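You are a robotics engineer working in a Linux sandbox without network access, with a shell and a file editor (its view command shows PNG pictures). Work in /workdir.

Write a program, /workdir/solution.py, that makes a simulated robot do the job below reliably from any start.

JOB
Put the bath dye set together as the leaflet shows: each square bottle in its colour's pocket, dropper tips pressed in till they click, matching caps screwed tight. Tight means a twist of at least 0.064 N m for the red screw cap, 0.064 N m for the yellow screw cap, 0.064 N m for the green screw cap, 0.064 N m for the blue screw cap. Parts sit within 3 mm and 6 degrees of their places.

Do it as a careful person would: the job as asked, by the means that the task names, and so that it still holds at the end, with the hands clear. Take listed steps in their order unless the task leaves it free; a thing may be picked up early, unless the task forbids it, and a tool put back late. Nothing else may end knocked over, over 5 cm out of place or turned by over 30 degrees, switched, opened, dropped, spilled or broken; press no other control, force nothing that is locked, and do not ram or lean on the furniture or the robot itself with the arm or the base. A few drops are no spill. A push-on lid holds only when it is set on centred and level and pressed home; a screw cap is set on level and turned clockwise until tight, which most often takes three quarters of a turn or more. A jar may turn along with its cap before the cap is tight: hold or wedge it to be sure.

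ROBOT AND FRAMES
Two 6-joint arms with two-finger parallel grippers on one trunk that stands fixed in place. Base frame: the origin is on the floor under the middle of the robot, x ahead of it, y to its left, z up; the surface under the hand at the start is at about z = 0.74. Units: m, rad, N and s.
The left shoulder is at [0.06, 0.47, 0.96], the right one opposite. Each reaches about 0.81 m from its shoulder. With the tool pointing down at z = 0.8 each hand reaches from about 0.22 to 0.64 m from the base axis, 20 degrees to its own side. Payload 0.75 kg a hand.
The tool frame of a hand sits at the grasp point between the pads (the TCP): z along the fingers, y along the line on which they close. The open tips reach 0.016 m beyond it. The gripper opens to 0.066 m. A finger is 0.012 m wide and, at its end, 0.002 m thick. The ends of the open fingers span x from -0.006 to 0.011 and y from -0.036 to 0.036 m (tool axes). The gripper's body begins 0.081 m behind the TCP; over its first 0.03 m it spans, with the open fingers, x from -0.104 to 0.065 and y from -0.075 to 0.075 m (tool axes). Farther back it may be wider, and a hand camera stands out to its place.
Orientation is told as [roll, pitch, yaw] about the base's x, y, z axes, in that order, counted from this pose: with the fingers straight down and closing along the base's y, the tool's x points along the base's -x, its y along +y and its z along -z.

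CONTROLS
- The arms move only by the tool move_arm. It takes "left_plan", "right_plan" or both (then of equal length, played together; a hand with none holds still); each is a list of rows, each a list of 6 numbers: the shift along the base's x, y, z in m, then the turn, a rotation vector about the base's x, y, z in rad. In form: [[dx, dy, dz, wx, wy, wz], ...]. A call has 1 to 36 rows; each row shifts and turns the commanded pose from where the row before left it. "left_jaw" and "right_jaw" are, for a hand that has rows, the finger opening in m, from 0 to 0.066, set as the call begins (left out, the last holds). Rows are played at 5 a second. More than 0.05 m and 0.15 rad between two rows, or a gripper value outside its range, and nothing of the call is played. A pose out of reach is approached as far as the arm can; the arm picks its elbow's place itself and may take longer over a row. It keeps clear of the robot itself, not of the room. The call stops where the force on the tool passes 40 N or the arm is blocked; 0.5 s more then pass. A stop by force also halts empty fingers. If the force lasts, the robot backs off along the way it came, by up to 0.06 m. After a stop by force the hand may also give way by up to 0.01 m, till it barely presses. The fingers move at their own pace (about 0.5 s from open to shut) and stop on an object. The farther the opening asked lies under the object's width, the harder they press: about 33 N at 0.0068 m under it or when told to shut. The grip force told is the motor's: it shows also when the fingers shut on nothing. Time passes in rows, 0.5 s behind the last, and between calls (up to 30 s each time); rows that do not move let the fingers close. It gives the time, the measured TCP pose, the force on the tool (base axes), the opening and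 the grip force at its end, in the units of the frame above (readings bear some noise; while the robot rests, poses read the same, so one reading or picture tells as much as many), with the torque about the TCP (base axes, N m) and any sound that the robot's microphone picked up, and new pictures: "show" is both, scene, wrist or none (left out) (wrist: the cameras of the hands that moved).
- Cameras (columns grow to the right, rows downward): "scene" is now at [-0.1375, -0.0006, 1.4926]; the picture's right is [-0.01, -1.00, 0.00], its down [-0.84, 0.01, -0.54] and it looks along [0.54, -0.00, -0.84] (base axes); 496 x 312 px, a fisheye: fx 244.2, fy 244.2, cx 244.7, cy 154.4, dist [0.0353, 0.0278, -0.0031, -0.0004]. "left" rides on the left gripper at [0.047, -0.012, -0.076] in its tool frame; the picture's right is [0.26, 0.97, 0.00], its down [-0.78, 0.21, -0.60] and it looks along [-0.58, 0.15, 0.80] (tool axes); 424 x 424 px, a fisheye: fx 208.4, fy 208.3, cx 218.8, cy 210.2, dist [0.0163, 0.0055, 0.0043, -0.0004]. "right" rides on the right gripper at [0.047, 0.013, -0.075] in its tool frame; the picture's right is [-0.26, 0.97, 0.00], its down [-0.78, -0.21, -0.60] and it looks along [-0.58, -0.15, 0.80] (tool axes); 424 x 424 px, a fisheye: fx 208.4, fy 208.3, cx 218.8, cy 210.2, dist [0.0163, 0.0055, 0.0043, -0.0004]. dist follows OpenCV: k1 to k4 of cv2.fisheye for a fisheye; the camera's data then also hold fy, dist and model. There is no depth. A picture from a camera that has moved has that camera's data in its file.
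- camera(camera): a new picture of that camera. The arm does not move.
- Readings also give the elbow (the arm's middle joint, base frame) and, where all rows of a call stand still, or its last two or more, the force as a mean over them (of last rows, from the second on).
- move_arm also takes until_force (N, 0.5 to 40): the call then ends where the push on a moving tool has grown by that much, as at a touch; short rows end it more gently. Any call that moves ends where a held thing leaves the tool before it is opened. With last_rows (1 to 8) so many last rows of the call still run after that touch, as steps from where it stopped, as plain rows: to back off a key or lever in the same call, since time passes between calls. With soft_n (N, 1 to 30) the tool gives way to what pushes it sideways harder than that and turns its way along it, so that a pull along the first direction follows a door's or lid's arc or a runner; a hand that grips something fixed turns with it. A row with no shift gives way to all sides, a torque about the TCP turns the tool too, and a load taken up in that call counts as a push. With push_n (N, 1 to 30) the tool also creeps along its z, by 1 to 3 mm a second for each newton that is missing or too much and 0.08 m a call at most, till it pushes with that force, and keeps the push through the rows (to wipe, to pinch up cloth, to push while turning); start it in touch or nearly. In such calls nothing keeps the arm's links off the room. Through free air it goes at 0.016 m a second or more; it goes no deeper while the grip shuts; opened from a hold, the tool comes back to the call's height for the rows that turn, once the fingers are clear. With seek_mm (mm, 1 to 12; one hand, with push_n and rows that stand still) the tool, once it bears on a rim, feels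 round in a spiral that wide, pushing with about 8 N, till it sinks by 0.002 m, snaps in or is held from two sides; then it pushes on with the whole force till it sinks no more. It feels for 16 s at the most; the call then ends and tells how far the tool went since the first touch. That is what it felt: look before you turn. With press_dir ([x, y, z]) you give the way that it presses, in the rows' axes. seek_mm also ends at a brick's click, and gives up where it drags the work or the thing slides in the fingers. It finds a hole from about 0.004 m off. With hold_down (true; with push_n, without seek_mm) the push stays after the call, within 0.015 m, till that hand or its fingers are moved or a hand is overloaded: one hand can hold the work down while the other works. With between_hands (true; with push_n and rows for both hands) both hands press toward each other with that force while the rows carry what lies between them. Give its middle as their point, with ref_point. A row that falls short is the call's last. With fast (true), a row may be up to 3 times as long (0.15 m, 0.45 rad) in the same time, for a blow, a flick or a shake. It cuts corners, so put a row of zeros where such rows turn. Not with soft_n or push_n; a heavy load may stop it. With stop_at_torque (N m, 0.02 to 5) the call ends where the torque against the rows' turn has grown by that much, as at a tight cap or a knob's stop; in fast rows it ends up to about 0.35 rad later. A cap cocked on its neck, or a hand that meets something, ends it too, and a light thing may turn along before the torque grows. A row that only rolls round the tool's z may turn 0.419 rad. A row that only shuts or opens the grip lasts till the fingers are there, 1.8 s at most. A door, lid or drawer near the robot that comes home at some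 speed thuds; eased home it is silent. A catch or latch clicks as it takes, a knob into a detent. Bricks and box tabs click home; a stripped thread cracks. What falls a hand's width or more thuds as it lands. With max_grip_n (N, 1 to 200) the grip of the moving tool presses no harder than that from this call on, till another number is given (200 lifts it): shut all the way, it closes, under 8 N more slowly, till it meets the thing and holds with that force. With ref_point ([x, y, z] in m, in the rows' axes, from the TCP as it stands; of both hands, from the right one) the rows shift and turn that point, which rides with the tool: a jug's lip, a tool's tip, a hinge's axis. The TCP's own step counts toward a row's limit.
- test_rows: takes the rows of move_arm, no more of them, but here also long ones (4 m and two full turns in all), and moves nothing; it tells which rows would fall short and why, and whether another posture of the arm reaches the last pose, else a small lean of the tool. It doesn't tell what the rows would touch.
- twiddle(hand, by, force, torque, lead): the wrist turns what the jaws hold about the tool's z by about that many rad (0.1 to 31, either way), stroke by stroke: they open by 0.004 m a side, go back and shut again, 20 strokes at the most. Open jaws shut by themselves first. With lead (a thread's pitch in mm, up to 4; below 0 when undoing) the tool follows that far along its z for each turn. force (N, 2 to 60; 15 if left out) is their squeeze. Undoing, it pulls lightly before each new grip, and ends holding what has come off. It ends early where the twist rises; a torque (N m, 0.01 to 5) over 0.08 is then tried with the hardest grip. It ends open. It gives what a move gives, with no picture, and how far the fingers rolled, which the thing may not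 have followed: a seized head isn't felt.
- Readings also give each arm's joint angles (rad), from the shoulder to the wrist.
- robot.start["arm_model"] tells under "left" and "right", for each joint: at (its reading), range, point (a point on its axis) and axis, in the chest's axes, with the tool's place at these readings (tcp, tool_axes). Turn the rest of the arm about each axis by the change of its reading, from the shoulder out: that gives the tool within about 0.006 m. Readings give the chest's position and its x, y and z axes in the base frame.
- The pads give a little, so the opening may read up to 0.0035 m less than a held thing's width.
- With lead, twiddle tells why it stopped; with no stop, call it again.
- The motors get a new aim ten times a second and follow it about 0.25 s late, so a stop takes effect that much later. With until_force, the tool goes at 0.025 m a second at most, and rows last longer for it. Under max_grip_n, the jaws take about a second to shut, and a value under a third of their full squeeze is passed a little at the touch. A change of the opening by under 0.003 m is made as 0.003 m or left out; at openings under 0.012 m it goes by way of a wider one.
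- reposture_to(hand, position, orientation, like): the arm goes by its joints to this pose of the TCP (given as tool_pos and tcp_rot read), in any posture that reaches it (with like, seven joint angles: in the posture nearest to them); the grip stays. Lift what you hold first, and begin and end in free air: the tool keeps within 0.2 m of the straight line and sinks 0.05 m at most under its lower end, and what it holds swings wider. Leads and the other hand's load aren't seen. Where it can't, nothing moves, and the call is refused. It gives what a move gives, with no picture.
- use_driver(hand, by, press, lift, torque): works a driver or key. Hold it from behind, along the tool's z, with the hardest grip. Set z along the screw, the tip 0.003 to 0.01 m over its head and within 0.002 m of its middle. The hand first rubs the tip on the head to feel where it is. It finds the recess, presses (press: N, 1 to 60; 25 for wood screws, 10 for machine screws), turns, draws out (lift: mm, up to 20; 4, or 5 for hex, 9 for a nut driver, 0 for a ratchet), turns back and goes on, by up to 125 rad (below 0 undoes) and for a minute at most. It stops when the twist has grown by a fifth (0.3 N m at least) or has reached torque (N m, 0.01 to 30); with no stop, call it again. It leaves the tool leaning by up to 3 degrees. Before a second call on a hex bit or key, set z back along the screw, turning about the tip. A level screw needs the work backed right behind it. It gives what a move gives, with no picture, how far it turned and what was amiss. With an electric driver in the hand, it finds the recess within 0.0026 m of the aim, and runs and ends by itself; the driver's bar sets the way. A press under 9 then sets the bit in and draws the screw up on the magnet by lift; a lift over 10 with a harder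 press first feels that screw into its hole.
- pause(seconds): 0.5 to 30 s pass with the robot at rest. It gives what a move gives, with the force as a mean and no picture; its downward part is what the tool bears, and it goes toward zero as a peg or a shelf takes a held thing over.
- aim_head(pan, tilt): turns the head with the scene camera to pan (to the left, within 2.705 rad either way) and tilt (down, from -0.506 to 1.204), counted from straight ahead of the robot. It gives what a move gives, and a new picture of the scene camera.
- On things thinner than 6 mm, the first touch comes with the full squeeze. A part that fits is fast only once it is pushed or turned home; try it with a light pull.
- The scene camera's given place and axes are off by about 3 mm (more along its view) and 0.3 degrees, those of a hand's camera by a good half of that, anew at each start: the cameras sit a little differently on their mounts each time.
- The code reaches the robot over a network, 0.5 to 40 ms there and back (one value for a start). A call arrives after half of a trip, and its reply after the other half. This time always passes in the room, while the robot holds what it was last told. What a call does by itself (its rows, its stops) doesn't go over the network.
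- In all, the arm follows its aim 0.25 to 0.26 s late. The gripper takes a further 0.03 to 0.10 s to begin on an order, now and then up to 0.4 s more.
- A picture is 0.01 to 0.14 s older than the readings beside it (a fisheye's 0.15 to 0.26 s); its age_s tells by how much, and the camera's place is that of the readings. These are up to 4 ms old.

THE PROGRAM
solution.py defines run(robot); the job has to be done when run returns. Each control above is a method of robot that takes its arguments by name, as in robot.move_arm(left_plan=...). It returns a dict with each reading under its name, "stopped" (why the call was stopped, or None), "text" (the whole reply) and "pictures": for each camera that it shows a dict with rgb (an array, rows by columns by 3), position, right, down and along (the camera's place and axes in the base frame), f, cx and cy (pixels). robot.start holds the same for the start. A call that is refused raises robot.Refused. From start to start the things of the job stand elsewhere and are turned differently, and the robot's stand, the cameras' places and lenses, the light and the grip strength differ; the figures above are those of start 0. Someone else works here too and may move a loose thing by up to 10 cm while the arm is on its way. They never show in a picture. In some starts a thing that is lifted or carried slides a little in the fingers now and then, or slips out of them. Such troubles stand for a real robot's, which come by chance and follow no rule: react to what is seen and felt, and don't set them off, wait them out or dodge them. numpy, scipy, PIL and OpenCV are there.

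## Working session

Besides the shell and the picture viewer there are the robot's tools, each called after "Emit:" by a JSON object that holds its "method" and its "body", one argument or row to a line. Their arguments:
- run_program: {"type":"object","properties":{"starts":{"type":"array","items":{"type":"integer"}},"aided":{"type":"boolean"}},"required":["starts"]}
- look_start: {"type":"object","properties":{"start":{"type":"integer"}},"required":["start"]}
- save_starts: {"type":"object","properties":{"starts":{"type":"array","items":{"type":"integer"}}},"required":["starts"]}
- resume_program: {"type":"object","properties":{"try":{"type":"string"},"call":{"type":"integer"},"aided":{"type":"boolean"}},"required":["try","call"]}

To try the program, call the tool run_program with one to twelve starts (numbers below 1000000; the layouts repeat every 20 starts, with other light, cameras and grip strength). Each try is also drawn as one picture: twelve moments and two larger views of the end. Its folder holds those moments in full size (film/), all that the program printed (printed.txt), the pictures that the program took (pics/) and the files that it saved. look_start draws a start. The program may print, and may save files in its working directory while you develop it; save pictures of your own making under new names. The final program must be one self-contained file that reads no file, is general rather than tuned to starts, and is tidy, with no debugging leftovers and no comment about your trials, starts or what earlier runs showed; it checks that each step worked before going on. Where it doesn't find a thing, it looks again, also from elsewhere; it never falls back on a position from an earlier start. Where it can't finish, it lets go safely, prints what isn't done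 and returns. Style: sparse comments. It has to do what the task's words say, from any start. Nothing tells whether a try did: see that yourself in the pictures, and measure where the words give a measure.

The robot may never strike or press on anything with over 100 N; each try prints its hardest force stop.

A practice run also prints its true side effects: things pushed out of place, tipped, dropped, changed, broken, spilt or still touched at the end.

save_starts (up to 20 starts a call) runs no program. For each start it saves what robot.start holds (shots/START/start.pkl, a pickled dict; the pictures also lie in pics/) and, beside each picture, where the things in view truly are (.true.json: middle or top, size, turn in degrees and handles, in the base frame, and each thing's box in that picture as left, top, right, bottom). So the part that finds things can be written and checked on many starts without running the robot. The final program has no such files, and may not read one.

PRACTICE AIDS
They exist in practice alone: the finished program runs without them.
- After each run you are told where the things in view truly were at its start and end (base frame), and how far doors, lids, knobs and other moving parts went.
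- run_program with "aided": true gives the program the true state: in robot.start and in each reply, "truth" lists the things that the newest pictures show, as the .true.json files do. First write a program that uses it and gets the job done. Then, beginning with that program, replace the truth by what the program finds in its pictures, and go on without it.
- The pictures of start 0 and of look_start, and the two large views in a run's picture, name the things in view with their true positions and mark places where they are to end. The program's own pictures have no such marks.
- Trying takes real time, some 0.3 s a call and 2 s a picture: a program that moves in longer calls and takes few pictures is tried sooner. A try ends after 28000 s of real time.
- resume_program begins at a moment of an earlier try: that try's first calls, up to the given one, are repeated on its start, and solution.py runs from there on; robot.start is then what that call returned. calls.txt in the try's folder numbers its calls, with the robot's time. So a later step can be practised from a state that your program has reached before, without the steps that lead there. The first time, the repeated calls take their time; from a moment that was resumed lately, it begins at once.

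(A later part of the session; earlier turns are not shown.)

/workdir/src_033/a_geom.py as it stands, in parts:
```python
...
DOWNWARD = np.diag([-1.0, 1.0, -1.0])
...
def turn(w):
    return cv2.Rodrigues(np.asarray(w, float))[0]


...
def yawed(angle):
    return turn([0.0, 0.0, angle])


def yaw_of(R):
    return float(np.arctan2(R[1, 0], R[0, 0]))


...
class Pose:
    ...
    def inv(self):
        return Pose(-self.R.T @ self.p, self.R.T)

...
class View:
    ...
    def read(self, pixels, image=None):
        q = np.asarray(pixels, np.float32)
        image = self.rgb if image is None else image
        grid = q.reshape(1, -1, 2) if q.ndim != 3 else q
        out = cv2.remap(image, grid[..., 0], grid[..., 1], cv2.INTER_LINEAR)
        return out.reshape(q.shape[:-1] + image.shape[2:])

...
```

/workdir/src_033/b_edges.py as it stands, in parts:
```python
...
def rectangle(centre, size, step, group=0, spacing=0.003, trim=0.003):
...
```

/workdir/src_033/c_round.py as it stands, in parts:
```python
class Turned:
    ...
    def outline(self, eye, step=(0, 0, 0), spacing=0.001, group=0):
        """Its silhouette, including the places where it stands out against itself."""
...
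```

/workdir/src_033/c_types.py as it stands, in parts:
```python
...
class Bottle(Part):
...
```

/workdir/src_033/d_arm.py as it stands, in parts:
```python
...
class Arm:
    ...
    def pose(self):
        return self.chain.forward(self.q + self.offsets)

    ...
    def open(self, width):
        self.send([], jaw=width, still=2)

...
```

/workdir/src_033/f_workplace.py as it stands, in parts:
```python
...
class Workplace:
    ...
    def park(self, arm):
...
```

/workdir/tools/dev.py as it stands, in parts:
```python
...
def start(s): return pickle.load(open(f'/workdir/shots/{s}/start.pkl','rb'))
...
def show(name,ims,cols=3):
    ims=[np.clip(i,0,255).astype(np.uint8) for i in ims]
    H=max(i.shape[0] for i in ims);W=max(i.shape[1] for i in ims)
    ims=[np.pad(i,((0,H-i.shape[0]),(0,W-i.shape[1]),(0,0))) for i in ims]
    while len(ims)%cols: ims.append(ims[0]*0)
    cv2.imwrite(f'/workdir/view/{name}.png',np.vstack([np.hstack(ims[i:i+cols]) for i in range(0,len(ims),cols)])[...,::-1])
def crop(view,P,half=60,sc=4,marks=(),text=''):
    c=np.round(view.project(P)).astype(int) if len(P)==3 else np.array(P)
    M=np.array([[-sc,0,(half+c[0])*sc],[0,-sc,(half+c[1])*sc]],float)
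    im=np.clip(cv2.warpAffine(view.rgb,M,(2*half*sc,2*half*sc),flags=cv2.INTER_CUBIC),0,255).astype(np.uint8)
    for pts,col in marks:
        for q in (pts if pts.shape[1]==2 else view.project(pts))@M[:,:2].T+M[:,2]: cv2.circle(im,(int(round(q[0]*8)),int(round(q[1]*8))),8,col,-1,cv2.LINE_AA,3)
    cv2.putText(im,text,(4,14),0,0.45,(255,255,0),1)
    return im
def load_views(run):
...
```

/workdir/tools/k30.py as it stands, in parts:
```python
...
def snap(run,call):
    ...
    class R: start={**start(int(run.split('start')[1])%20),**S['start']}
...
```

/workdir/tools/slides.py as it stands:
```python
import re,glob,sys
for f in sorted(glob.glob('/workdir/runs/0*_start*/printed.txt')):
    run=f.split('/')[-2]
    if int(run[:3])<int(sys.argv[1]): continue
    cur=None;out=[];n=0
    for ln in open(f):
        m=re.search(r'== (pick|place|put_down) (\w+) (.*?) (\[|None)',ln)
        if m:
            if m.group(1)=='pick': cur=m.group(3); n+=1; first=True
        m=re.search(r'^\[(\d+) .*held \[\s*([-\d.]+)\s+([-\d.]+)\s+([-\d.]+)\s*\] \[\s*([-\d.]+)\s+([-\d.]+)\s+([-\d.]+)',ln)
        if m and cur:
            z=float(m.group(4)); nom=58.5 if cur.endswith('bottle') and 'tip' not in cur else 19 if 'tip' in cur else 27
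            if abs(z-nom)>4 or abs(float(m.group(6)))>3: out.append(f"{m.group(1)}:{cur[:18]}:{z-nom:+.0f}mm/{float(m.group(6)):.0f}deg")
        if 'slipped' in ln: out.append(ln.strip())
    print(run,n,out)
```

```bash
cd /workdir && for f in $(grep -l -E "left the tool|slipped out|has slid" runs/*/printed.txt); do echo "== $f"; grep -n -E "^\[.*== (pick|place|put_down)|left the tool|slipped out|has slid" $f | grep -B1 -E "TEXT|slipped out|has slid" | cut -c1-140; done; python3 tools/slides.py 020 | grep -v "\[\]" | cut -c1-250
```

```text
== runs/023_start7/printed.txt
2072:[2610 2238.2] == place right dropper tip of the blue bottle [ 340.75 -441.11  759.22] yaw 171.9
2165:[2715 2322.4] move_arm TEXT heard: thud stopped in row 1 (right hand): the held thing left the tool; the commanded pose is now the meas
== runs/024_start7/printed.txt
320:[663 805.3] == place right yellow cap [ 307.31 -425.32  746.1 ] yaw 171.9
373:[720 903.2] move_arm TEXT stopped in row 5 (right hand): the held thing left the tool; the commanded pose is now the measured one
--
449:[799 1034.4] == place right blue cap [ 277.21 -385.84  744.79] yaw -180.0
503:[860 1136.3] move_arm TEXT stopped in row 4 (right hand): the held thing left the tool; the commanded pose is now the measured one
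== runs/032_start19/printed.txt
114:[112 170.8] == place left yellow bottle [397.54 470.68 744.38] yaw -103.3
115:[113 173.2] move_arm TEXT stopped in row 6 (left hand): the held thing left the tool; the commanded pose is now the measured one
--
135:[131 199.4] == place left yellow bottle [388.53 469.41 744.64] yaw -108.2
136:[132 201.8] move_arm TEXT stopped in row 6 (left hand): the held thing left the tool; the commanded pose is now the measured one
== runs/033_start115/printed.txt
262:[253 307.4] == pick right blue bottle [284.45  -1.42 740.  ] yaw -0.0
276:[268 327.8] move_arm TEXT stopped in row 5 (right hand): the held thing left the tool; the commanded pose is now the measured one
--
279:[272 333.6] == place right blue bottle [278.3   -0.81 739.99] yaw 1.0
280:Trying again: the blue bottle has slid in the fingers.
--
297:[290 353.1] == pick right blue bottle [284.08   2.86 740.  ] yaw 180.0
312:[309 375.2] move_arm TEXT stopped in row 5 (right hand): the held thing left the tool; the commanded pose is now the measured one
--
315:[313 381.3] == place right blue bottle [282.19   2.83 740.19] yaw -90.2
316:Trying again: the blue bottle has slid in the fingers.
--
347:[351 419.7] == place right blue bottle [284.8    2.51 740.2 ] yaw 160.3
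348:[352 421.6] move_arm TEXT stopped in row 4 (right hand): the held thing left the tool; the commanded pose is now the measured one
023_start7 5 ['1311:dropper tip of the:+7mm/-0deg', '1333:dropper tip of the:+4mm/-0deg', '1352:dropper tip of the:+4mm/-0deg', '1375:dropper tip of the:+8mm/-0deg', '1395:dropper tip of the:+8mm/-0deg', '1410:dropper tip of the:+8mm/-0deg', '1431:dr
026_start13 6 ['167:green bottle:-4mm/-0deg']
026_start5 4 ['230:green bottle:+4mm/-0deg']
028_start10 24 ['105:yellow bottle:-1mm/-17deg', '205:green bottle:+6mm/0deg', '253:blue bottle:-1mm/-17deg']
028_start3 18 ['394:dropper tip of the:+7mm/-0deg']
029_start1 21 ['333:dropper tip of the:-4mm/0deg', '336:dropper tip of the:-4mm/0deg']
029_start10 18 ['111:yellow bottle:+2mm/-17deg', '227:blue bottle:+6mm/-17deg', '251:blue bottle:+9mm/-1deg', '254:blue bottle:+9mm/-1deg', '359:dropper tip of the:-5mm/0deg']
029_start8 2 ['108:yellow bottle:-3mm/17deg', '114:yellow bottle:-4mm/17deg', '120:yellow bottle:-4mm/18deg', '126:yellow bottle:-4mm/18deg', '132:yellow bottle:-4mm/18deg', '138:yellow bottle:-4mm/18deg', '144:yellow bottle:-4mm/18deg', '150:yellow 
030_start17 4 ['85:red bottle:+19mm/-1deg', '90:red bottle:+22mm/-0deg']
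030_start8 23 ['107:yellow bottle:-2mm/17deg', '220:blue bottle:-3mm/-17deg']
032_start10 18 ['58:red bottle:+7mm/-0deg', '62:red bottle:+7mm/-0deg', '112:yellow bottle:-3mm/-17deg', '220:blue bottle:+6mm/-19deg', '228:blue bottle:+6mm/-19deg', '238:blue bottle:+6mm/-19deg', '247:blue bottle:+13mm/-19deg', '259:blue bottle:+13
032_start14 21 ['110:yellow bottle:+4mm/0deg', '114:yellow bottle:+4mm/0deg']
032_start8 20 ['109:yellow bottle:-2mm/17deg', '214:blue bottle:-2mm/-17deg', '475:dropper tip of the:+5mm/-0deg']
033_start101 18 ['123:yellow bottle:+6mm/0deg', '128:yellow bottle:+6mm/0deg']
033_start109 20 ['190:blue bottle:+6mm/-0deg', '194:blue bottle:+6mm/-0deg']
033_start110 18 ['116:yellow bottle:-1mm/-17deg', '232:blue bottle:-1mm/-17deg']
033_start115 8 ['279:blue bottle:+22mm/-0deg', '321:blue bottle:+23mm/0deg']
```

```bash
cd /workdir && awk '/^\[322 /{f=1} f' runs/033_start103/printed.txt | cut -c1-230 | head -60
```

```text
[322 405.0]    settled left p [288.27  -2.19 796.6 ] err [ 0.35 -0.1  -3.3 ] [0.27 0.2  0.03] F [4.2, -8.0, -2.3] Mz -0.06 gap 32.0 g 0.0
[324 406.0]       scan dropper tip red 0.005 [(0.89, [283.0, -3.0])]
[324 406.0]    v42 fit sight 101/114 at [283.16  -2.63 753.11] moved [-1.36 -0.54 -0.79] [-0.1  -0.03  0.  ]
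[324 406.0]       in tool [ 4.45 -0.83 43.3 ] 
[325 407.5]       start foot err [ 0.89 -0.29  9.12] sag [-1.62 24.98  4.14 -1.88 -1.79  2.32] play [ 2.74 18.38  7.03  2.45  4.42  2.92]
[326 408.2]       step foot err [-1.28 -0.42  8.24] [-0.19  0.32  0.06] F [-1.3, 2.0, 0.9] q-aim [-1.25  4.71  6.69  1.85 -8.3   3.69]
[327 408.9]       step foot err [-0.68  0.73  4.22] [ 0.21  0.35 -0.06] F [-0.9, 2.1, 2.2] q-aim [-2.21  8.14  3.78  4.85  8.92 -4.5 ]
[328 409.7]       step foot err [ 0.3  -1.06  3.85] [-0.4   0.01 -0.05] F [1.6, -0.9, 1.1] q-aim [-2.11  1.47  7.06  1.3  -1.94 -1.66]
[329 410.4]       step foot err [-0.73  0.7  -0.57] [ 0.05  0.22 -0.04] F [-2.4, 4.3, 2.2] q-aim [-1.74  3.01  9.43  1.49 -2.31 -1.47]
[329 410.4]    lowered left -0.6 left p [285.86  -1.93 772.04] err [-0.7   0.69 -0.57] [ 0.05  0.22 -0.04] F [-2.4, 4.3, 2.2] Mz -0.01 gap 32.0 g 0.0
[330 411.3] move_arm TEXT stopped in row 1 (left hand): the force on the tool passed its limit at 40 N (the readings are from after the stop); the commanded pose is now the measured one
Trying again: the left arm was stopped: stopped in row 1 (left hand): the force on the tool passed its limit at 40 N (the readings are from after the stop); the commanded pose is now the measured one.
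[332 413.6]    open left p [286.05  -2.52 775.04] F [1.2, -0.5, -2.6] Mz 0.03 gap 24.8 g 0.1
[335 419.7] SNAP dropper tip of the red bottle
[335 419.7] == pick left dropper tip of the red bottle [283.16  -2.63 753.11] yaw 0.0
[340 426.3]       scan dropper tip red 0.018 [(0.88, [285.0, -2.0])]
[340 426.3]    v43 fit sight 113/114 at [284.43  -2.19 755.24] moved [-0.25 -0.33  2.13] [-0.01  0.    0.  ]
[340 426.3]       in tool [42.24 -2.17 66.7 ] dropper tip [0.411, -0.205, 0.764] y-85 t0; dropper tip [0.415, -0.26, 0.764] y-85 t0; dropper tip [0.42, -0.316, 0.764] y-85 t0; dropper tip [0.283, 0.001, 0.756] y103 t0
[341 427.8]    settled left p [287.05  -2.98 798.09] err [-0.78 -0.79 -3.15] [ 0.28  0.09 -0.2 ] F [5.0, -8.4, -1.9] Mz 0.01 gap 32.0 g 0.1
[343 428.8]       scan dropper tip red 0.005 [(0.88, [282.0, -3.0])]
[343 428.8]    v44 fit sight 105/112 at [283.27  -2.69 753.8 ] moved [-1.16 -0.5  -1.44] [-0.05 -0.12  0.  ]
[343 428.8]       in tool [ 3.4   0.19 44.39] 
[344 430.3]       start foot err [ 0.75 -0.06  8.85] sag [-2.14 25.85  5.5   3.23  1.27 -2.06] play [ 2.65 18.49  6.93  2.45  4.37  2.92]
[345 431.0]       step foot err [-0.28  0.35  6.74] [-0.19  0.32 -0.05] F [-0.2, 0.4, 1.4] q-aim [-1.51  7.98  7.39 -0.47 -1.43  1.08]
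[346 431.8]       step foot err [0.14 0.34 3.75] [-0.19  0.31 -0.17] F [-1.8, 3.7, 1.7] q-aim [-2.18  8.23  6.88  4.89  7.42 -8.74]
[347 432.5]       step foot err [-0.27  0.55  0.24] [-0.03  0.44 -0.05] F [-2.0, 5.1, 1.3] q-aim [-1.97 10.07  5.11  0.18  9.8  -5.32]
[347 432.5]    lowered left 0.2 left p [286.47  -2.14 773.54] err [-0.2   0.56  0.24] [-0.03  0.44 -0.05] F [-2.0, 5.1, 1.3] Mz -0.01 gap 32.0 g 0.2
[348 434.1]    shut left p [287.59  -3.93 773.38] F [1.2, -0.2, 3.7] Mz 0.01 gap 11.5 g 33.6
[349 435.6] == place left dropper tip of the red bottle [283.27  -2.69 753.8 ] yaw 0.0
[353 440.4]    v45 fit sight_load 28/39 at [374.59 111.92 854.09] moved [-0.47  0.01 -1.59] [-0.01 -0.02 -0.  ]
[353 440.4]    v45 fit sight_load 25/39 at [374.6  111.93 854.09] moved [-0.46  0.02 -1.59] [-0.01 -0.02 -0.  ]
[353 440.4]       held [ 3.53  0.05 21.35] [ 0.01 -0.02 -0.  ] | [([0.374, 0.114, 0.858], 1)]
[353 440.4]    v45 fit sight_stand 264/284 at [377.89  16.71 774.39] moved [ 2.38 -1.56  0.36] [ 0.19  0.15 -0.35]
[353 440.4]    v45 fit sight_socket 121/171 at [379.46 109.24 750.58] moved [-0.28 -0.81 -0.03] [ 0.01 -0.01  0.45]
[353 440.4]       off centre [ 0.79 -0.33]
[357 444.0]    settled left p [382.89 109.57 867.91] err [ 0.63  0.44 -0.07] [ 0.01 -0.32 -0.08] F [4.0, -3.8, -1.4] Mz 0.01 gap 11.5 g 32.7
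[359 445.0]    v46 fit sight_load 30/39 at [379.3  109.65 846.77] moved [-0.11 -0.02  0.16] [-0.01  0.01 -0.  ]
[359 445.0]    v46 fit sight_load 28/39 at [379.28 109.65 846.8 ] moved [-0.13 -0.02  0.19] [-0.01  0.02 -0.  ]
[359 445.0]       held [ 3.64  0.04 21.19] [ 0.02 -0.01 -0.  ] | [([0.379, 0.112, 0.851], 1)]
[359 445.0]    v46 fit sight_stand 280/285 at [377.7   16.66 773.99] moved [-0.2  -0.05 -0.4 ] [-0.13  0.35 -0.01]
[359 445.0]    v46 fit sight_socket 123/197 at [378.95 109.16 749.96] moved [-0.46 -0.78 -0.02] [ 0.01 -0.03  0.49]
[359 445.0]       off centre [ 0.75 -0.51]
[359 445.0]    settled left p [382.69 109.77 868.  ] err [0.12 0.42 1.83] [ 0.13 -0.66 -0.07] F [3.0, -3.7, -2.1] Mz -0.04 gap 11.5 g 32.8
[359 445.0]       start foot err [ 0.49  0.5  22.99] sag [-0.1  24.26 10.83 -1.88 -4.3  -1.57] play [ 2.83 18.9   7.38  2.02  4.59  3.16]
[360 446.0]       step foot err [ 0.98 -0.84 23.1 ] [-0.13 -0.82 -0.07] F [0.3, -0.2, 1.0] q-aim [ 0.47  3.48 10.07 -6.03 -3.09 -0.96]
[361 446.7]       step foot err [ 0.17  0.12 19.01] [ 0.22 -0.42  0.22] F [-3.1, 3.2, 0.2] q-aim [ -0.19   5.66  10.24  -3.09 -10.44  -1.01]
[362 447.4]       step foot err [-0.17 -0.36 15.34] [ 0.23 -0.13 -0.06] F [-1.0, 1.2, 1.2] q-aim [-0.66  7.62  9.24 -1.11 -0.04 -1.07]
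[363 448.2]       step foot err [ 0.19 -0.54 13.23] [ 0.31 -0.23  0.23] F [-2.5, 2.9, 1.1] q-aim [ 0.03  5.42  9.84 -0.48 -1.62  0.22]
[364 448.9]       step foot err [ 0.22 -0.01 10.83] [ 0.52 -0.09  0.06] F [-2.6, 2.6, 0.6] q-aim [-0.43  4.71  8.89  0.39  1.47  2.03]
[365 449.6]       step foot err [-0.75  0.18  6.94] [0.7  0.22 0.  ] F [-5.5, 5.7, 0.7] q-aim [-0.13  6.15  9.63 -1.96  0.97  1.35]
[366 450.4]       step foot err [-0.7   0.17  6.85] [ 0.69  0.34 -0.  ] F [-4.0, 3.1, 4.4] q-aim [-0.96  1.04  8.11  4.01  8.28 -6.87]
[366 450.4]    lowered left 6.9 left p [382.06 109.14 851.8 ] err [-0.52 -0.21  6.83] [ 0.69  0.34 -0.  ] F [-4.0, 3.1, 4.4] Mz 0.05 gap 11.5 g 32.9
[367 451.1]       bear 8 left p [382.27 108.94 851.72] err [ 0.21 -0.2  -0.08] [-0.24  0.08  0.06] F [-2.5, 2.7, 7.6] Mz -0.03 gap 11.5 g 32.8 q5 0.99 lag -3.9 strain -0.039
[368 451.8]       bear 11 left p [382.27 108.94 851.62] err [ 0.  -0.  -0.1] [-0.01  0.06  0.11] F [-2.4, 2.7, 10.9] Mz 0.02 gap 11.5 g 32.6 q5 0.99 lag -0.3 strain 0.008
[369 452.6]       bear 14 left p [382.27 109.04 851.62] err [ 0.   0.1 -0. ] [ 0. -0.  0.] F [-0.3, 1.8, 12.5] Mz -0.03 gap 11.5 g 32.8 q5 0.99 lag -1.7 strain -0.025
[370 453.3]       bear 17 left p [382.18 109.04 851.53] err [-0.09 -0.   -0.1 ] [-0.07  0.1  -0.06] F [0.9, -1.0, 15.5] Mz -0.02 gap 11.5 g 32.6 q5 0.99 lag -4.3 strain -0.036
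[371 454.0] move_arm TEXT heard: snap
[371 454.0]       bear 20 left p [381.98 108.93 850.72] err [-0.2  -0.11 -0.8 ] [0.09 0.19 0.11] F [2.4, -2.9, 18.3] Mz -0.01 gap 11.5 g 32.9 q5 0.99 lag -0.4 strain -0.008
[373 455.9]    open left p [382.68 108.23 852.43] F [-2.4, 3.6, -0.6] Mz 0.02 gap 27.4 g 0.1
[374 457.5] SNAP dropper tip of the yellow bottle
```

```bash
cd /workdir && cat > tools/k61.py <<'E'
exec(open('/workdir/tools/dev.py').read())
V,_=load_views('033_start115')
ims=[]
for i,v in enumerate(V):
    if v.tag=='search' and len(ims)<4:
        print(i,v.side,v.call,[t for t in v.truth if 'blue stock' in t['name']])
        ims.append(crop(v,np.array([0.302,0.057,0.757]),half=100,sc=2,text=str(i)))
V,_=load_views('033_start112')
for i in (39,40,41,42):
    v=V[i]; ims.append(crop(v,np.array([0.285,0.006,0.748]),half=50,sc=4,text=str(i)))
show('f',ims,4)
s=start(0); print(s['arm_model']['left']['range'])
E
python3 tools/k61.py
```

```text
14 left 63 [{'name': 'blue stock bottle', 'centre': [0.32, 0.386, 0.782], 'size': [0.034, 0.034, 0.076], 'yaw': -100.0, 'tilt': 0, 'foot_top_z': [0.744, 0.82]}]
42 left 357 [{'name': 'blue stock bottle', 'centre': [0.302, 0.057, 0.757], 'size': [0.034, 0.034, 0.076], 'yaw': 159.0, 'tilt': 90, 'foot_top_z': [0.74, 0.774]}]
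43 left 360 [{'name': 'blue stock bottle', 'centre': [0.302, 0.057, 0.757], 'size': [0.034, 0.034, 0.076], 'yaw': 159.0, 'tilt': 90, 'foot_top_z': [0.74, 0.774]}]
44 right 364 [{'name': 'blue stock bottle', 'centre': [0.302, 0.057, 0.757], 'size': [0.034, 0.034, 0.076], 'yaw': 159.0, 'tilt': 90, 'foot_top_z': [0.74, 0.774]}]
[[-3.05433, 3.05433], [-1.81514, 1.22173], [0.0, 0.0], [0.03491, 3.10669], [-3.05433, 3.05433], [-1.8326, 2.19911], [-3.05433, 3.05433]]
```

View /workdir/view/f.png

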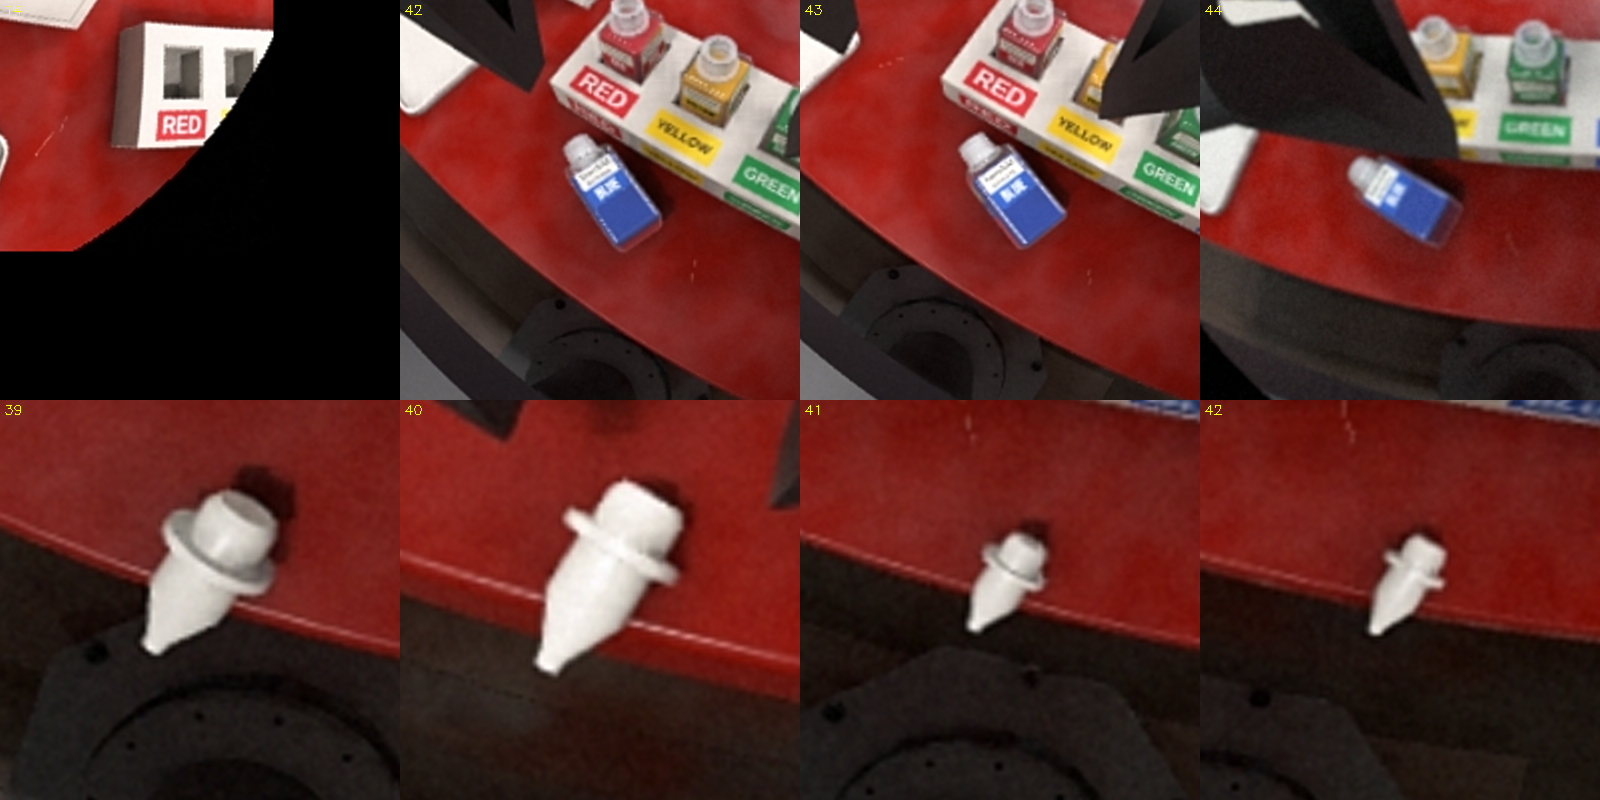

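```bash
cd /workdir && cat > solution.py <<'E'
def run(robot):
    def look(tag):
        r = robot.camera(camera="right")
        print(tag, r.get("right_tool_pos"), r.get("right_finger_gap"), [(t["centre"], t["tilt"]) for t in r.get("truth", []) if "dropper" in t["name"] and t["centre"][0] < 0.36])
    print(robot.start["right_tool_pos"], robot.start["right_force"])
    look("relaxed")
    r = robot.move_arm(right_plan=[[0.0] * 6] * 2, right_jaw=0.032)
    print(r["text"])
    look("opened")
    robot.pause(seconds=1)
    look("later")
E
```

```text
(no output)
```

Emit:
{"method": "resume_program", "body": {
  "try": "033_start112",
  "call": 295,
  "aided": true
}}

```text
start 112: the program ran to its end; ended at 378 s after 5 calls; force stops 0; side effects: none; picture: runs/034_start112/film.png
truly, at the start (base frame, m): dye stand middle [0.477, 0.076, 0.757], turned -89.0 degrees; red stock bottle middle [0.376, 0.343, 0.782], turned -78.0 degrees; yellow stock bottle middle [0.354, 0.473, 0.782], turned -86.0 degrees; green stock bottle middle [0.386, 0.278, 0.782], turned -77.0 degrees; blue stock bottle middle [0.365, 0.408, 0.782], turned -83.0 degrees; dropper tip middle [0.42, -0.131, 0.764], turned -91.0 degrees; red screw cap middle [0.356, -0.184, 0.764], turned -91.0 degrees; dropper tip middle [0.419, -0.187, 0.764], turned -91.0 degrees; yellow screw cap middle [0.355, -0.304, 0.764], turned -91.0 degrees; dropper tip middle [0.418, -0.243, 0.764], turned -91.0 degrees; green screw cap middle [0.357, -0.124, 0.764], turned -91.0 degrees; dropper tip middle [0.418, -0.299, 0.764], turned -91.0 degrees; blue screw cap middle [0.355, -0.244, 0.764], turned -91.0 degrees; cap tray middle [0.384, -0.214, 0.748], turned -91.0 degrees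; measuring jug middle [0.615, -0.125, 0.812], turned -90.0 degrees; bottle tray middle [0.37, 0.375, 0.745], turned -81.0 degrees
truly, at the end (base frame, m): dye stand middle [0.388, 0.055, 0.757], turned -88.0 degrees; red stock bottle middle [0.394, 0.148, 0.788], turned 1.0 degrees; yellow stock bottle middle [0.396, 0.086, 0.788], turned -89.0 degrees; green stock bottle middle [0.397, 0.025, 0.788], turned 1.0 degrees; blue stock bottle middle [0.399, -0.038, 0.788], turned -178.0 degrees; dropper tip middle [0.42, -0.13, 0.764], turned -90.0 degrees; red screw cap middle [0.357, -0.184, 0.764], turned -90.0 degrees; dropper tip middle [0.42, -0.186, 0.764], turned -90.0 degrees; yellow screw cap middle [0.356, -0.304, 0.764], turned -90.0 degrees; dropper tip middle [0.419, -0.242, 0.764], turned -90.0 degrees; green screw cap middle [0.357, -0.124, 0.764], turned -90.0 degrees; dropper tip middle [0.314, -0.001, 0.756], turned 90.0 degrees; blue screw cap middle [0.356, -0.244, 0.764], turned -90.0 degrees; cap tray middle [0.384, -0.214, 0.748], turned -90.0 degrees; bottle tray middle [0.37, 0.375, 0.745], turned -81.0 degrees; spare cup middle [0.615, 0.04, 0.763], turned -90.0 degrees
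[0.3169, -0.0049, 0.7762] [-3.7, -5.9, -1.1]
relaxed None None [([0.314, -0.001, 0.758], 1)]
time_s: 376.0
left_tool_pos: [0.2164, 0.3997, 0.984]
left_tcp_rot: [0.0, -0.061, -0.035]
left_force: [0.6, 0.0, 0.1]
left_mean force: [0.41, -0.09, 0.04]
left_moment: [0.0, 0.03, 0.02]
left_finger_gap: 0.0521
left_grasp_force: 0.1
left_joint angles: [0.45, -0.653, 0.0, 2.395, -0.024, 1.346, 0.421]
left_elbow: [-0.0618, 0.529, 1.2341]
right_tool_pos: [0.3167, -0.0045, 0.7767]
right_tcp_rot: [0.019, 0.066, -0.033]
right_force: [-2.2, -3.9, -0.7]
right_mean force: [-2.91, -4.62, -0.53]
right_moment: [0.05, -0.06, 0.02]
right_finger_gap: 0.0314
right_grasp_force: 0.0
right_joint angles: [1.042, 0.86, 0.0, 1.175, 0.075, 1.122, 1.042]
right_elbow: [0.194, -0.2398, 1.11]
right joints allow a turn about the tool's z of: [1.92, -4.014]
chest position: [-0.0001, 0.0, 0.96]
chest axes: [[1.0, 0.0, 0.0], [0.0, 1.0, 0.0], [0.0, 0.0, 1.0]]
head pan, tilt: [0.15, 0.949]
opened None None [([0.314, -0.001, 0.756], 0)]
later None None [([0.314, -0.001, 0.756], 0)]
```

```bash
cd /workdir && cat > solution.py <<'E'
def run(robot):
    print(robot.start["left_tool_pos"], robot.start["right_tool_pos"])
    for cam in ("scene", "left", "right"):
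        r = robot.camera(camera=cam)
        print(cam, [(t["centre"], t["tilt"]) for t in r.get("truth", []) if "dropper" in t["name"] and t["centre"][0] < 0.36])
E
```

```text
(no output)
```

Emit:
{"method": "resume_program", "body": {
  "try": "033_start112",
  "call": 299,
  "aided": true
}}

```text
start 112: the program ran to its end; ended at 383 s after 3 calls; force stops 0; side effects: none; picture: runs/035_start112/film.png
truly, at the start (base frame, m): dye stand middle [0.477, 0.076, 0.757], turned -89.0 degrees; red stock bottle middle [0.376, 0.343, 0.782], turned -78.0 degrees; yellow stock bottle middle [0.354, 0.473, 0.782], turned -86.0 degrees; green stock bottle middle [0.386, 0.278, 0.782], turned -77.0 degrees; blue stock bottle middle [0.365, 0.408, 0.782], turned -83.0 degrees; dropper tip middle [0.42, -0.131, 0.764], turned -91.0 degrees; red screw cap middle [0.356, -0.184, 0.764], turned -91.0 degrees; dropper tip middle [0.419, -0.187, 0.764], turned -91.0 degrees; yellow screw cap middle [0.355, -0.304, 0.764], turned -91.0 degrees; dropper tip middle [0.418, -0.243, 0.764], turned -91.0 degrees; green screw cap middle [0.357, -0.124, 0.764], turned -91.0 degrees; dropper tip middle [0.418, -0.299, 0.764], turned -91.0 degrees; blue screw cap middle [0.355, -0.244, 0.764], turned -91.0 degrees; cap tray middle [0.384, -0.214, 0.748], turned -91.0 degrees; measuring jug middle [0.615, -0.125, 0.812], turned -90.0 degrees; bottle tray middle [0.37, 0.375, 0.745], turned -81.0 degrees
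truly, at the end (base frame, m): dye stand middle [0.388, 0.055, 0.757], turned -88.0 degrees; red stock bottle middle [0.394, 0.148, 0.788], turned 1.0 degrees; yellow stock bottle middle [0.396, 0.086, 0.788], turned -89.0 degrees; green stock bottle middle [0.397, 0.025, 0.788], turned 1.0 degrees; blue stock bottle middle [0.399, -0.038, 0.788], turned -178.0 degrees; dropper tip middle [0.42, -0.13, 0.764], turned -90.0 degrees; red screw cap middle [0.357, -0.184, 0.764], turned -90.0 degrees; dropper tip middle [0.42, -0.186, 0.764], turned -90.0 degrees; yellow screw cap middle [0.356, -0.304, 0.764], turned -90.0 degrees; green screw cap middle [0.357, -0.124, 0.764], turned -90.0 degrees; dropper tip middle [0.285, 0.006, 0.748], turned 70.0 degrees; blue screw cap middle [0.356, -0.244, 0.764], turned -90.0 degrees; bottle tray middle [0.37, 0.375, 0.745], turned -81.0 degrees; cap tray middle [0.384, -0.214, 0.748], turned -90.0 degrees; dye set leaflet middle [0.565, 0.43, 0.873], turned -90.0 degrees
[0.2164, 0.3996, 0.9841] [0.2128, -0.3953, 0.9856]
scene [([0.285, 0.006, 0.748], 108)]
left [([0.285, 0.006, 0.748], 108)]
right [([0.285, 0.006, 0.748], 108)]
```

Emit:
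{"method": "resume_program", "body": {
  "try": "033_start112",
  "call": 297,
  "aided": true
}}

```text
start 112: the program ran to its end; ended at 378 s after 3 calls; force stops 0; side effects: none; picture: runs/036_start112/film.png
truly, at the start (base frame, m): dye stand middle [0.477, 0.076, 0.757], turned -89.0 degrees; red stock bottle middle [0.376, 0.343, 0.782], turned -78.0 degrees; yellow stock bottle middle [0.354, 0.473, 0.782], turned -86.0 degrees; green stock bottle middle [0.386, 0.278, 0.782], turned -77.0 degrees; blue stock bottle middle [0.365, 0.408, 0.782], turned -83.0 degrees; dropper tip middle [0.42, -0.131, 0.764], turned -91.0 degrees; red screw cap middle [0.356, -0.184, 0.764], turned -91.0 degrees; dropper tip middle [0.419, -0.187, 0.764], turned -91.0 degrees; yellow screw cap middle [0.355, -0.304, 0.764], turned -91.0 degrees; dropper tip middle [0.418, -0.243, 0.764], turned -91.0 degrees; green screw cap middle [0.357, -0.124, 0.764], turned -91.0 degrees; dropper tip middle [0.418, -0.299, 0.764], turned -91.0 degrees; blue screw cap middle [0.355, -0.244, 0.764], turned -91.0 degrees; cap tray middle [0.384, -0.214, 0.748], turned -91.0 degrees; measuring jug middle [0.615, -0.125, 0.812], turned -90.0 degrees; bottle tray middle [0.37, 0.375, 0.745], turned -81.0 degrees
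truly, at the end (base frame, m): dye stand middle [0.388, 0.055, 0.757], turned -88.0 degrees; red stock bottle middle [0.394, 0.148, 0.788], turned 1.0 degrees; yellow stock bottle middle [0.396, 0.086, 0.788], turned -89.0 degrees; green stock bottle middle [0.397, 0.025, 0.788], turned 1.0 degrees; blue stock bottle middle [0.399, -0.038, 0.788], turned -178.0 degrees; dropper tip middle [0.42, -0.13, 0.764], turned -90.0 degrees; red screw cap middle [0.357, -0.184, 0.764], turned -90.0 degrees; yellow screw cap middle [0.356, -0.304, 0.764], turned -90.0 degrees; green screw cap middle [0.357, -0.124, 0.764], turned -90.0 degrees; dropper tip middle [0.285, 0.006, 0.748], turned 70.0 degrees; blue screw cap middle [0.356, -0.244, 0.764], turned -90.0 degrees; cap tray middle [0.384, -0.214, 0.748], turned -90.0 degrees; bottle tray middle [0.37, 0.375, 0.745], turned -81.0 degrees; spare cup middle [0.615, 0.04, 0.763], turned -90.0 degrees; measuring jug middle [0.615, -0.125, 0.812], turned -90.0 degrees; dye set leaflet middle [0.565, 0.43, 0.873], turned -90.0 degrees
[0.2164, 0.3997, 0.984] [0.3167, -0.0028, 0.8184]
scene [([0.285, 0.006, 0.748], 108)]
left [([0.285, 0.006, 0.748], 108)]
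right [([0.285, 0.006, 0.748], 108)]
```

```bash
cd /workdir && cat > tools/k62.py <<'E'
exec(open('/workdir/tools/k30.py').read())
j=snap('033_start112',297)
a=j.arms[1]
print(a.pose.p, np.degrees(yaw_of(a.pose.R@DOWNWARD)), a.q, a.gap)
class Stop(Exception): pass
def fol(poses,**k):
    for p in poses: print(p.p*1e3, round(np.degrees(yaw_of(p.R@DOWNWARD))))
    raise Stop
a.follow=fol
try: j.park(a)
except Stop: pass
E
python3 tools/k62.py
```

```text
[0.32 0.   0.82] -0.08217956106512904 [1.04 0.8  1.15 0.08 1.21 1.04] 0.0314
[318.45   0.55 844.01] 0
[318.45   0.55 872.  ] 0
[318.45   0.55 900.  ] 0
[311.89 -26.15 905.33] 0
[305.33 -52.85 910.67] 0
[298.76 -79.56 916.  ] 0
[ 292.2  -106.26  921.33] 0
[ 285.63 -132.96  926.67] 0
[ 279.07 -159.67  932.  ] 0
[ 272.51 -186.37  937.33] 0
[ 265.94 -213.07  942.67] 0
[ 259.38 -239.78  948.  ] 0
[ 252.82 -266.48  953.33] 0
[ 246.25 -293.19  958.67] 0
[ 239.69 -319.89  964.  ] 0
[ 233.13 -346.59  969.33] 0
[ 226.56 -373.3   974.67] 0
[ 220. -400.  980.] 0
```

```bash
cd /workdir && cat > solution.py <<'E'
def run(robot):
    print(robot.start["right_tool_pos"])
    for i in range(8):
        r = robot.move_arm(right_plan=[[0, 0, 0.007, 0, 0, 0]], show="wrist")
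        print(r["right_tool_pos"], r["right_tcp_rot"], [(t["centre"], t["tilt"]) for t in r.get("truth", []) if "dropper" in t["name"] and t["centre"][0] < 0.36])
E
ls runs/036_start112 runs/036_start112/film; cat runs/036_start112/calls.txt | tail -8
```

```text
runs/036_start112:
calls.txt
film
film.png
pics
printed.txt
solution.py

runs/036_start112/film:
00_374s.png
01_374s.png
02_374s.png
03_378s.png
04_378s.png
05_378s.png
06_378s.png
07_378s.png
08_378s.png
09_378s.png
10_378s.png
11_378s.png
293 373.4 s move_arm
294 374.1 s move_arm
295 374.9 s move_arm
296 376.0 s move_arm
297 377.5 s move_arm
298 377.6 s camera
299 377.6 s camera
300 377.6 s camera
```

Emit:
{"method": "resume_program", "body": {
  "try": "033_start112",
  "call": 296,
  "aided": true
}}

```text
start 112: the program ran to its end; ended at 382 s after 8 calls; force stops 0; side effects: none; picture: runs/037_start112/film.png
truly, at the start (base frame, m): dye stand middle [0.477, 0.076, 0.757], turned -89.0 degrees; red stock bottle middle [0.376, 0.343, 0.782], turned -78.0 degrees; yellow stock bottle middle [0.354, 0.473, 0.782], turned -86.0 degrees; green stock bottle middle [0.386, 0.278, 0.782], turned -77.0 degrees; blue stock bottle middle [0.365, 0.408, 0.782], turned -83.0 degrees; dropper tip middle [0.42, -0.131, 0.764], turned -91.0 degrees; red screw cap middle [0.356, -0.184, 0.764], turned -91.0 degrees; dropper tip middle [0.419, -0.187, 0.764], turned -91.0 degrees; yellow screw cap middle [0.355, -0.304, 0.764], turned -91.0 degrees; dropper tip middle [0.418, -0.243, 0.764], turned -91.0 degrees; green screw cap middle [0.357, -0.124, 0.764], turned -91.0 degrees; dropper tip middle [0.418, -0.299, 0.764], turned -91.0 degrees; blue screw cap middle [0.355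, -0.244, 0.764], turned -91.0 degrees; cap tray middle [0.384, -0.214, 0.748], turned -91.0 degrees; measuring jug middle [0.615, -0.125, 0.812], turned -90.0 degrees; bottle tray middle [0.37, 0.375, 0.745], turned -81.0 degrees
truly, at the end (base frame, m): dye stand middle [0.388, 0.055, 0.757], turned -88.0 degrees; red stock bottle middle [0.394, 0.148, 0.788], turned 1.0 degrees; yellow stock bottle middle [0.396, 0.086, 0.788], turned -89.0 degrees; green stock bottle middle [0.397, 0.025, 0.788], turned 1.0 degrees; blue stock bottle middle [0.399, -0.038, 0.788], turned -178.0 degrees; dropper tip middle [0.42, -0.13, 0.764], turned -90.0 degrees; red screw cap middle [0.357, -0.184, 0.764], turned -90.0 degrees; yellow screw cap middle [0.356, -0.304, 0.764], turned -90.0 degrees; green screw cap middle [0.357, -0.124, 0.764], turned -90.0 degrees; dropper tip middle [0.285, 0.006, 0.748], turned 70.0 degrees; blue screw cap middle [0.356, -0.244, 0.764], turned -90.0 degrees; cap tray middle [0.384, -0.214, 0.748], turned -90.0 degrees; bottle tray middle [0.37, 0.375, 0.745], turned -81.0 degrees; spare cup middle [0.615, 0.04, 0.763], turned -90.0 degrees; measuring jug middle [0.615, -0.125, 0.812], turned -90.0 degrees; dye set leaflet middle [0.565, 0.43, 0.873], turned -90.0 degrees
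[0.3167, -0.0043, 0.7768]
[0.3161, -0.0058, 0.7775] [0.01, 0.07, -0.033] [([0.285, 0.006, 0.748], 108)]
[0.3151, -0.006, 0.7778] [0.009, 0.072, -0.033] [([0.285, 0.006, 0.748], 108)]
[0.3148, -0.0068, 0.7848] [0.005, 0.073, -0.033] [([0.285, 0.006, 0.748], 108)]
[0.3142, -0.0074, 0.7895] [0.0, 0.077, -0.033] [([0.285, 0.006, 0.748], 108)]
[0.314, -0.0071, 0.7979] [0.002, 0.077, -0.033] [([0.285, 0.006, 0.748], 108)]
[0.3135, -0.0072, 0.8032] [0.0, 0.079, -0.033] [([0.285, 0.006, 0.748], 108)]
[0.3137, -0.0072, 0.8103] [0.0, 0.079, -0.033] [([0.285, 0.006, 0.748], 108)]
[0.3138, -0.0068, 0.817] [0.0, 0.079, -0.033] [([0.285, 0.006, 0.748], 108)]
```

```bash
cd /workdir && cat > tools/k63.py <<'E'
exec(open('/workdir/tools/dev.py').read())
V,_=load_views('033_start115')
ims=[]
R=yawed(np.radians(69))@turn([0,np.pi/2,0]); P=Pose(np.array([0.302,0.057,0.757])-R[:,2]*0.038,R)
b=Bottle('blue')
for i in (42,43,44,45):
    v=V[i]
    ims.append(crop(v,np.array([0.302,0.057,0.757]),half=50,sc=5,text=str(i)))
for i in (42,43,44,45):
    v=V[i]
    pts=np.vstack([rectangle((0,0,z),(0.034,0.034),0).point for z in (0,0.061)]+[b.solid.outline(P.inv()(v.cam.p)).point])
    ims.append(crop(v,np.array([0.302,0.057,0.757]),half=50,sc=5,marks=[(P(pts),(0,255,0))]))
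show('f',ims,4)
E
python3 tools/k63.py
```

```text
(no output)
```

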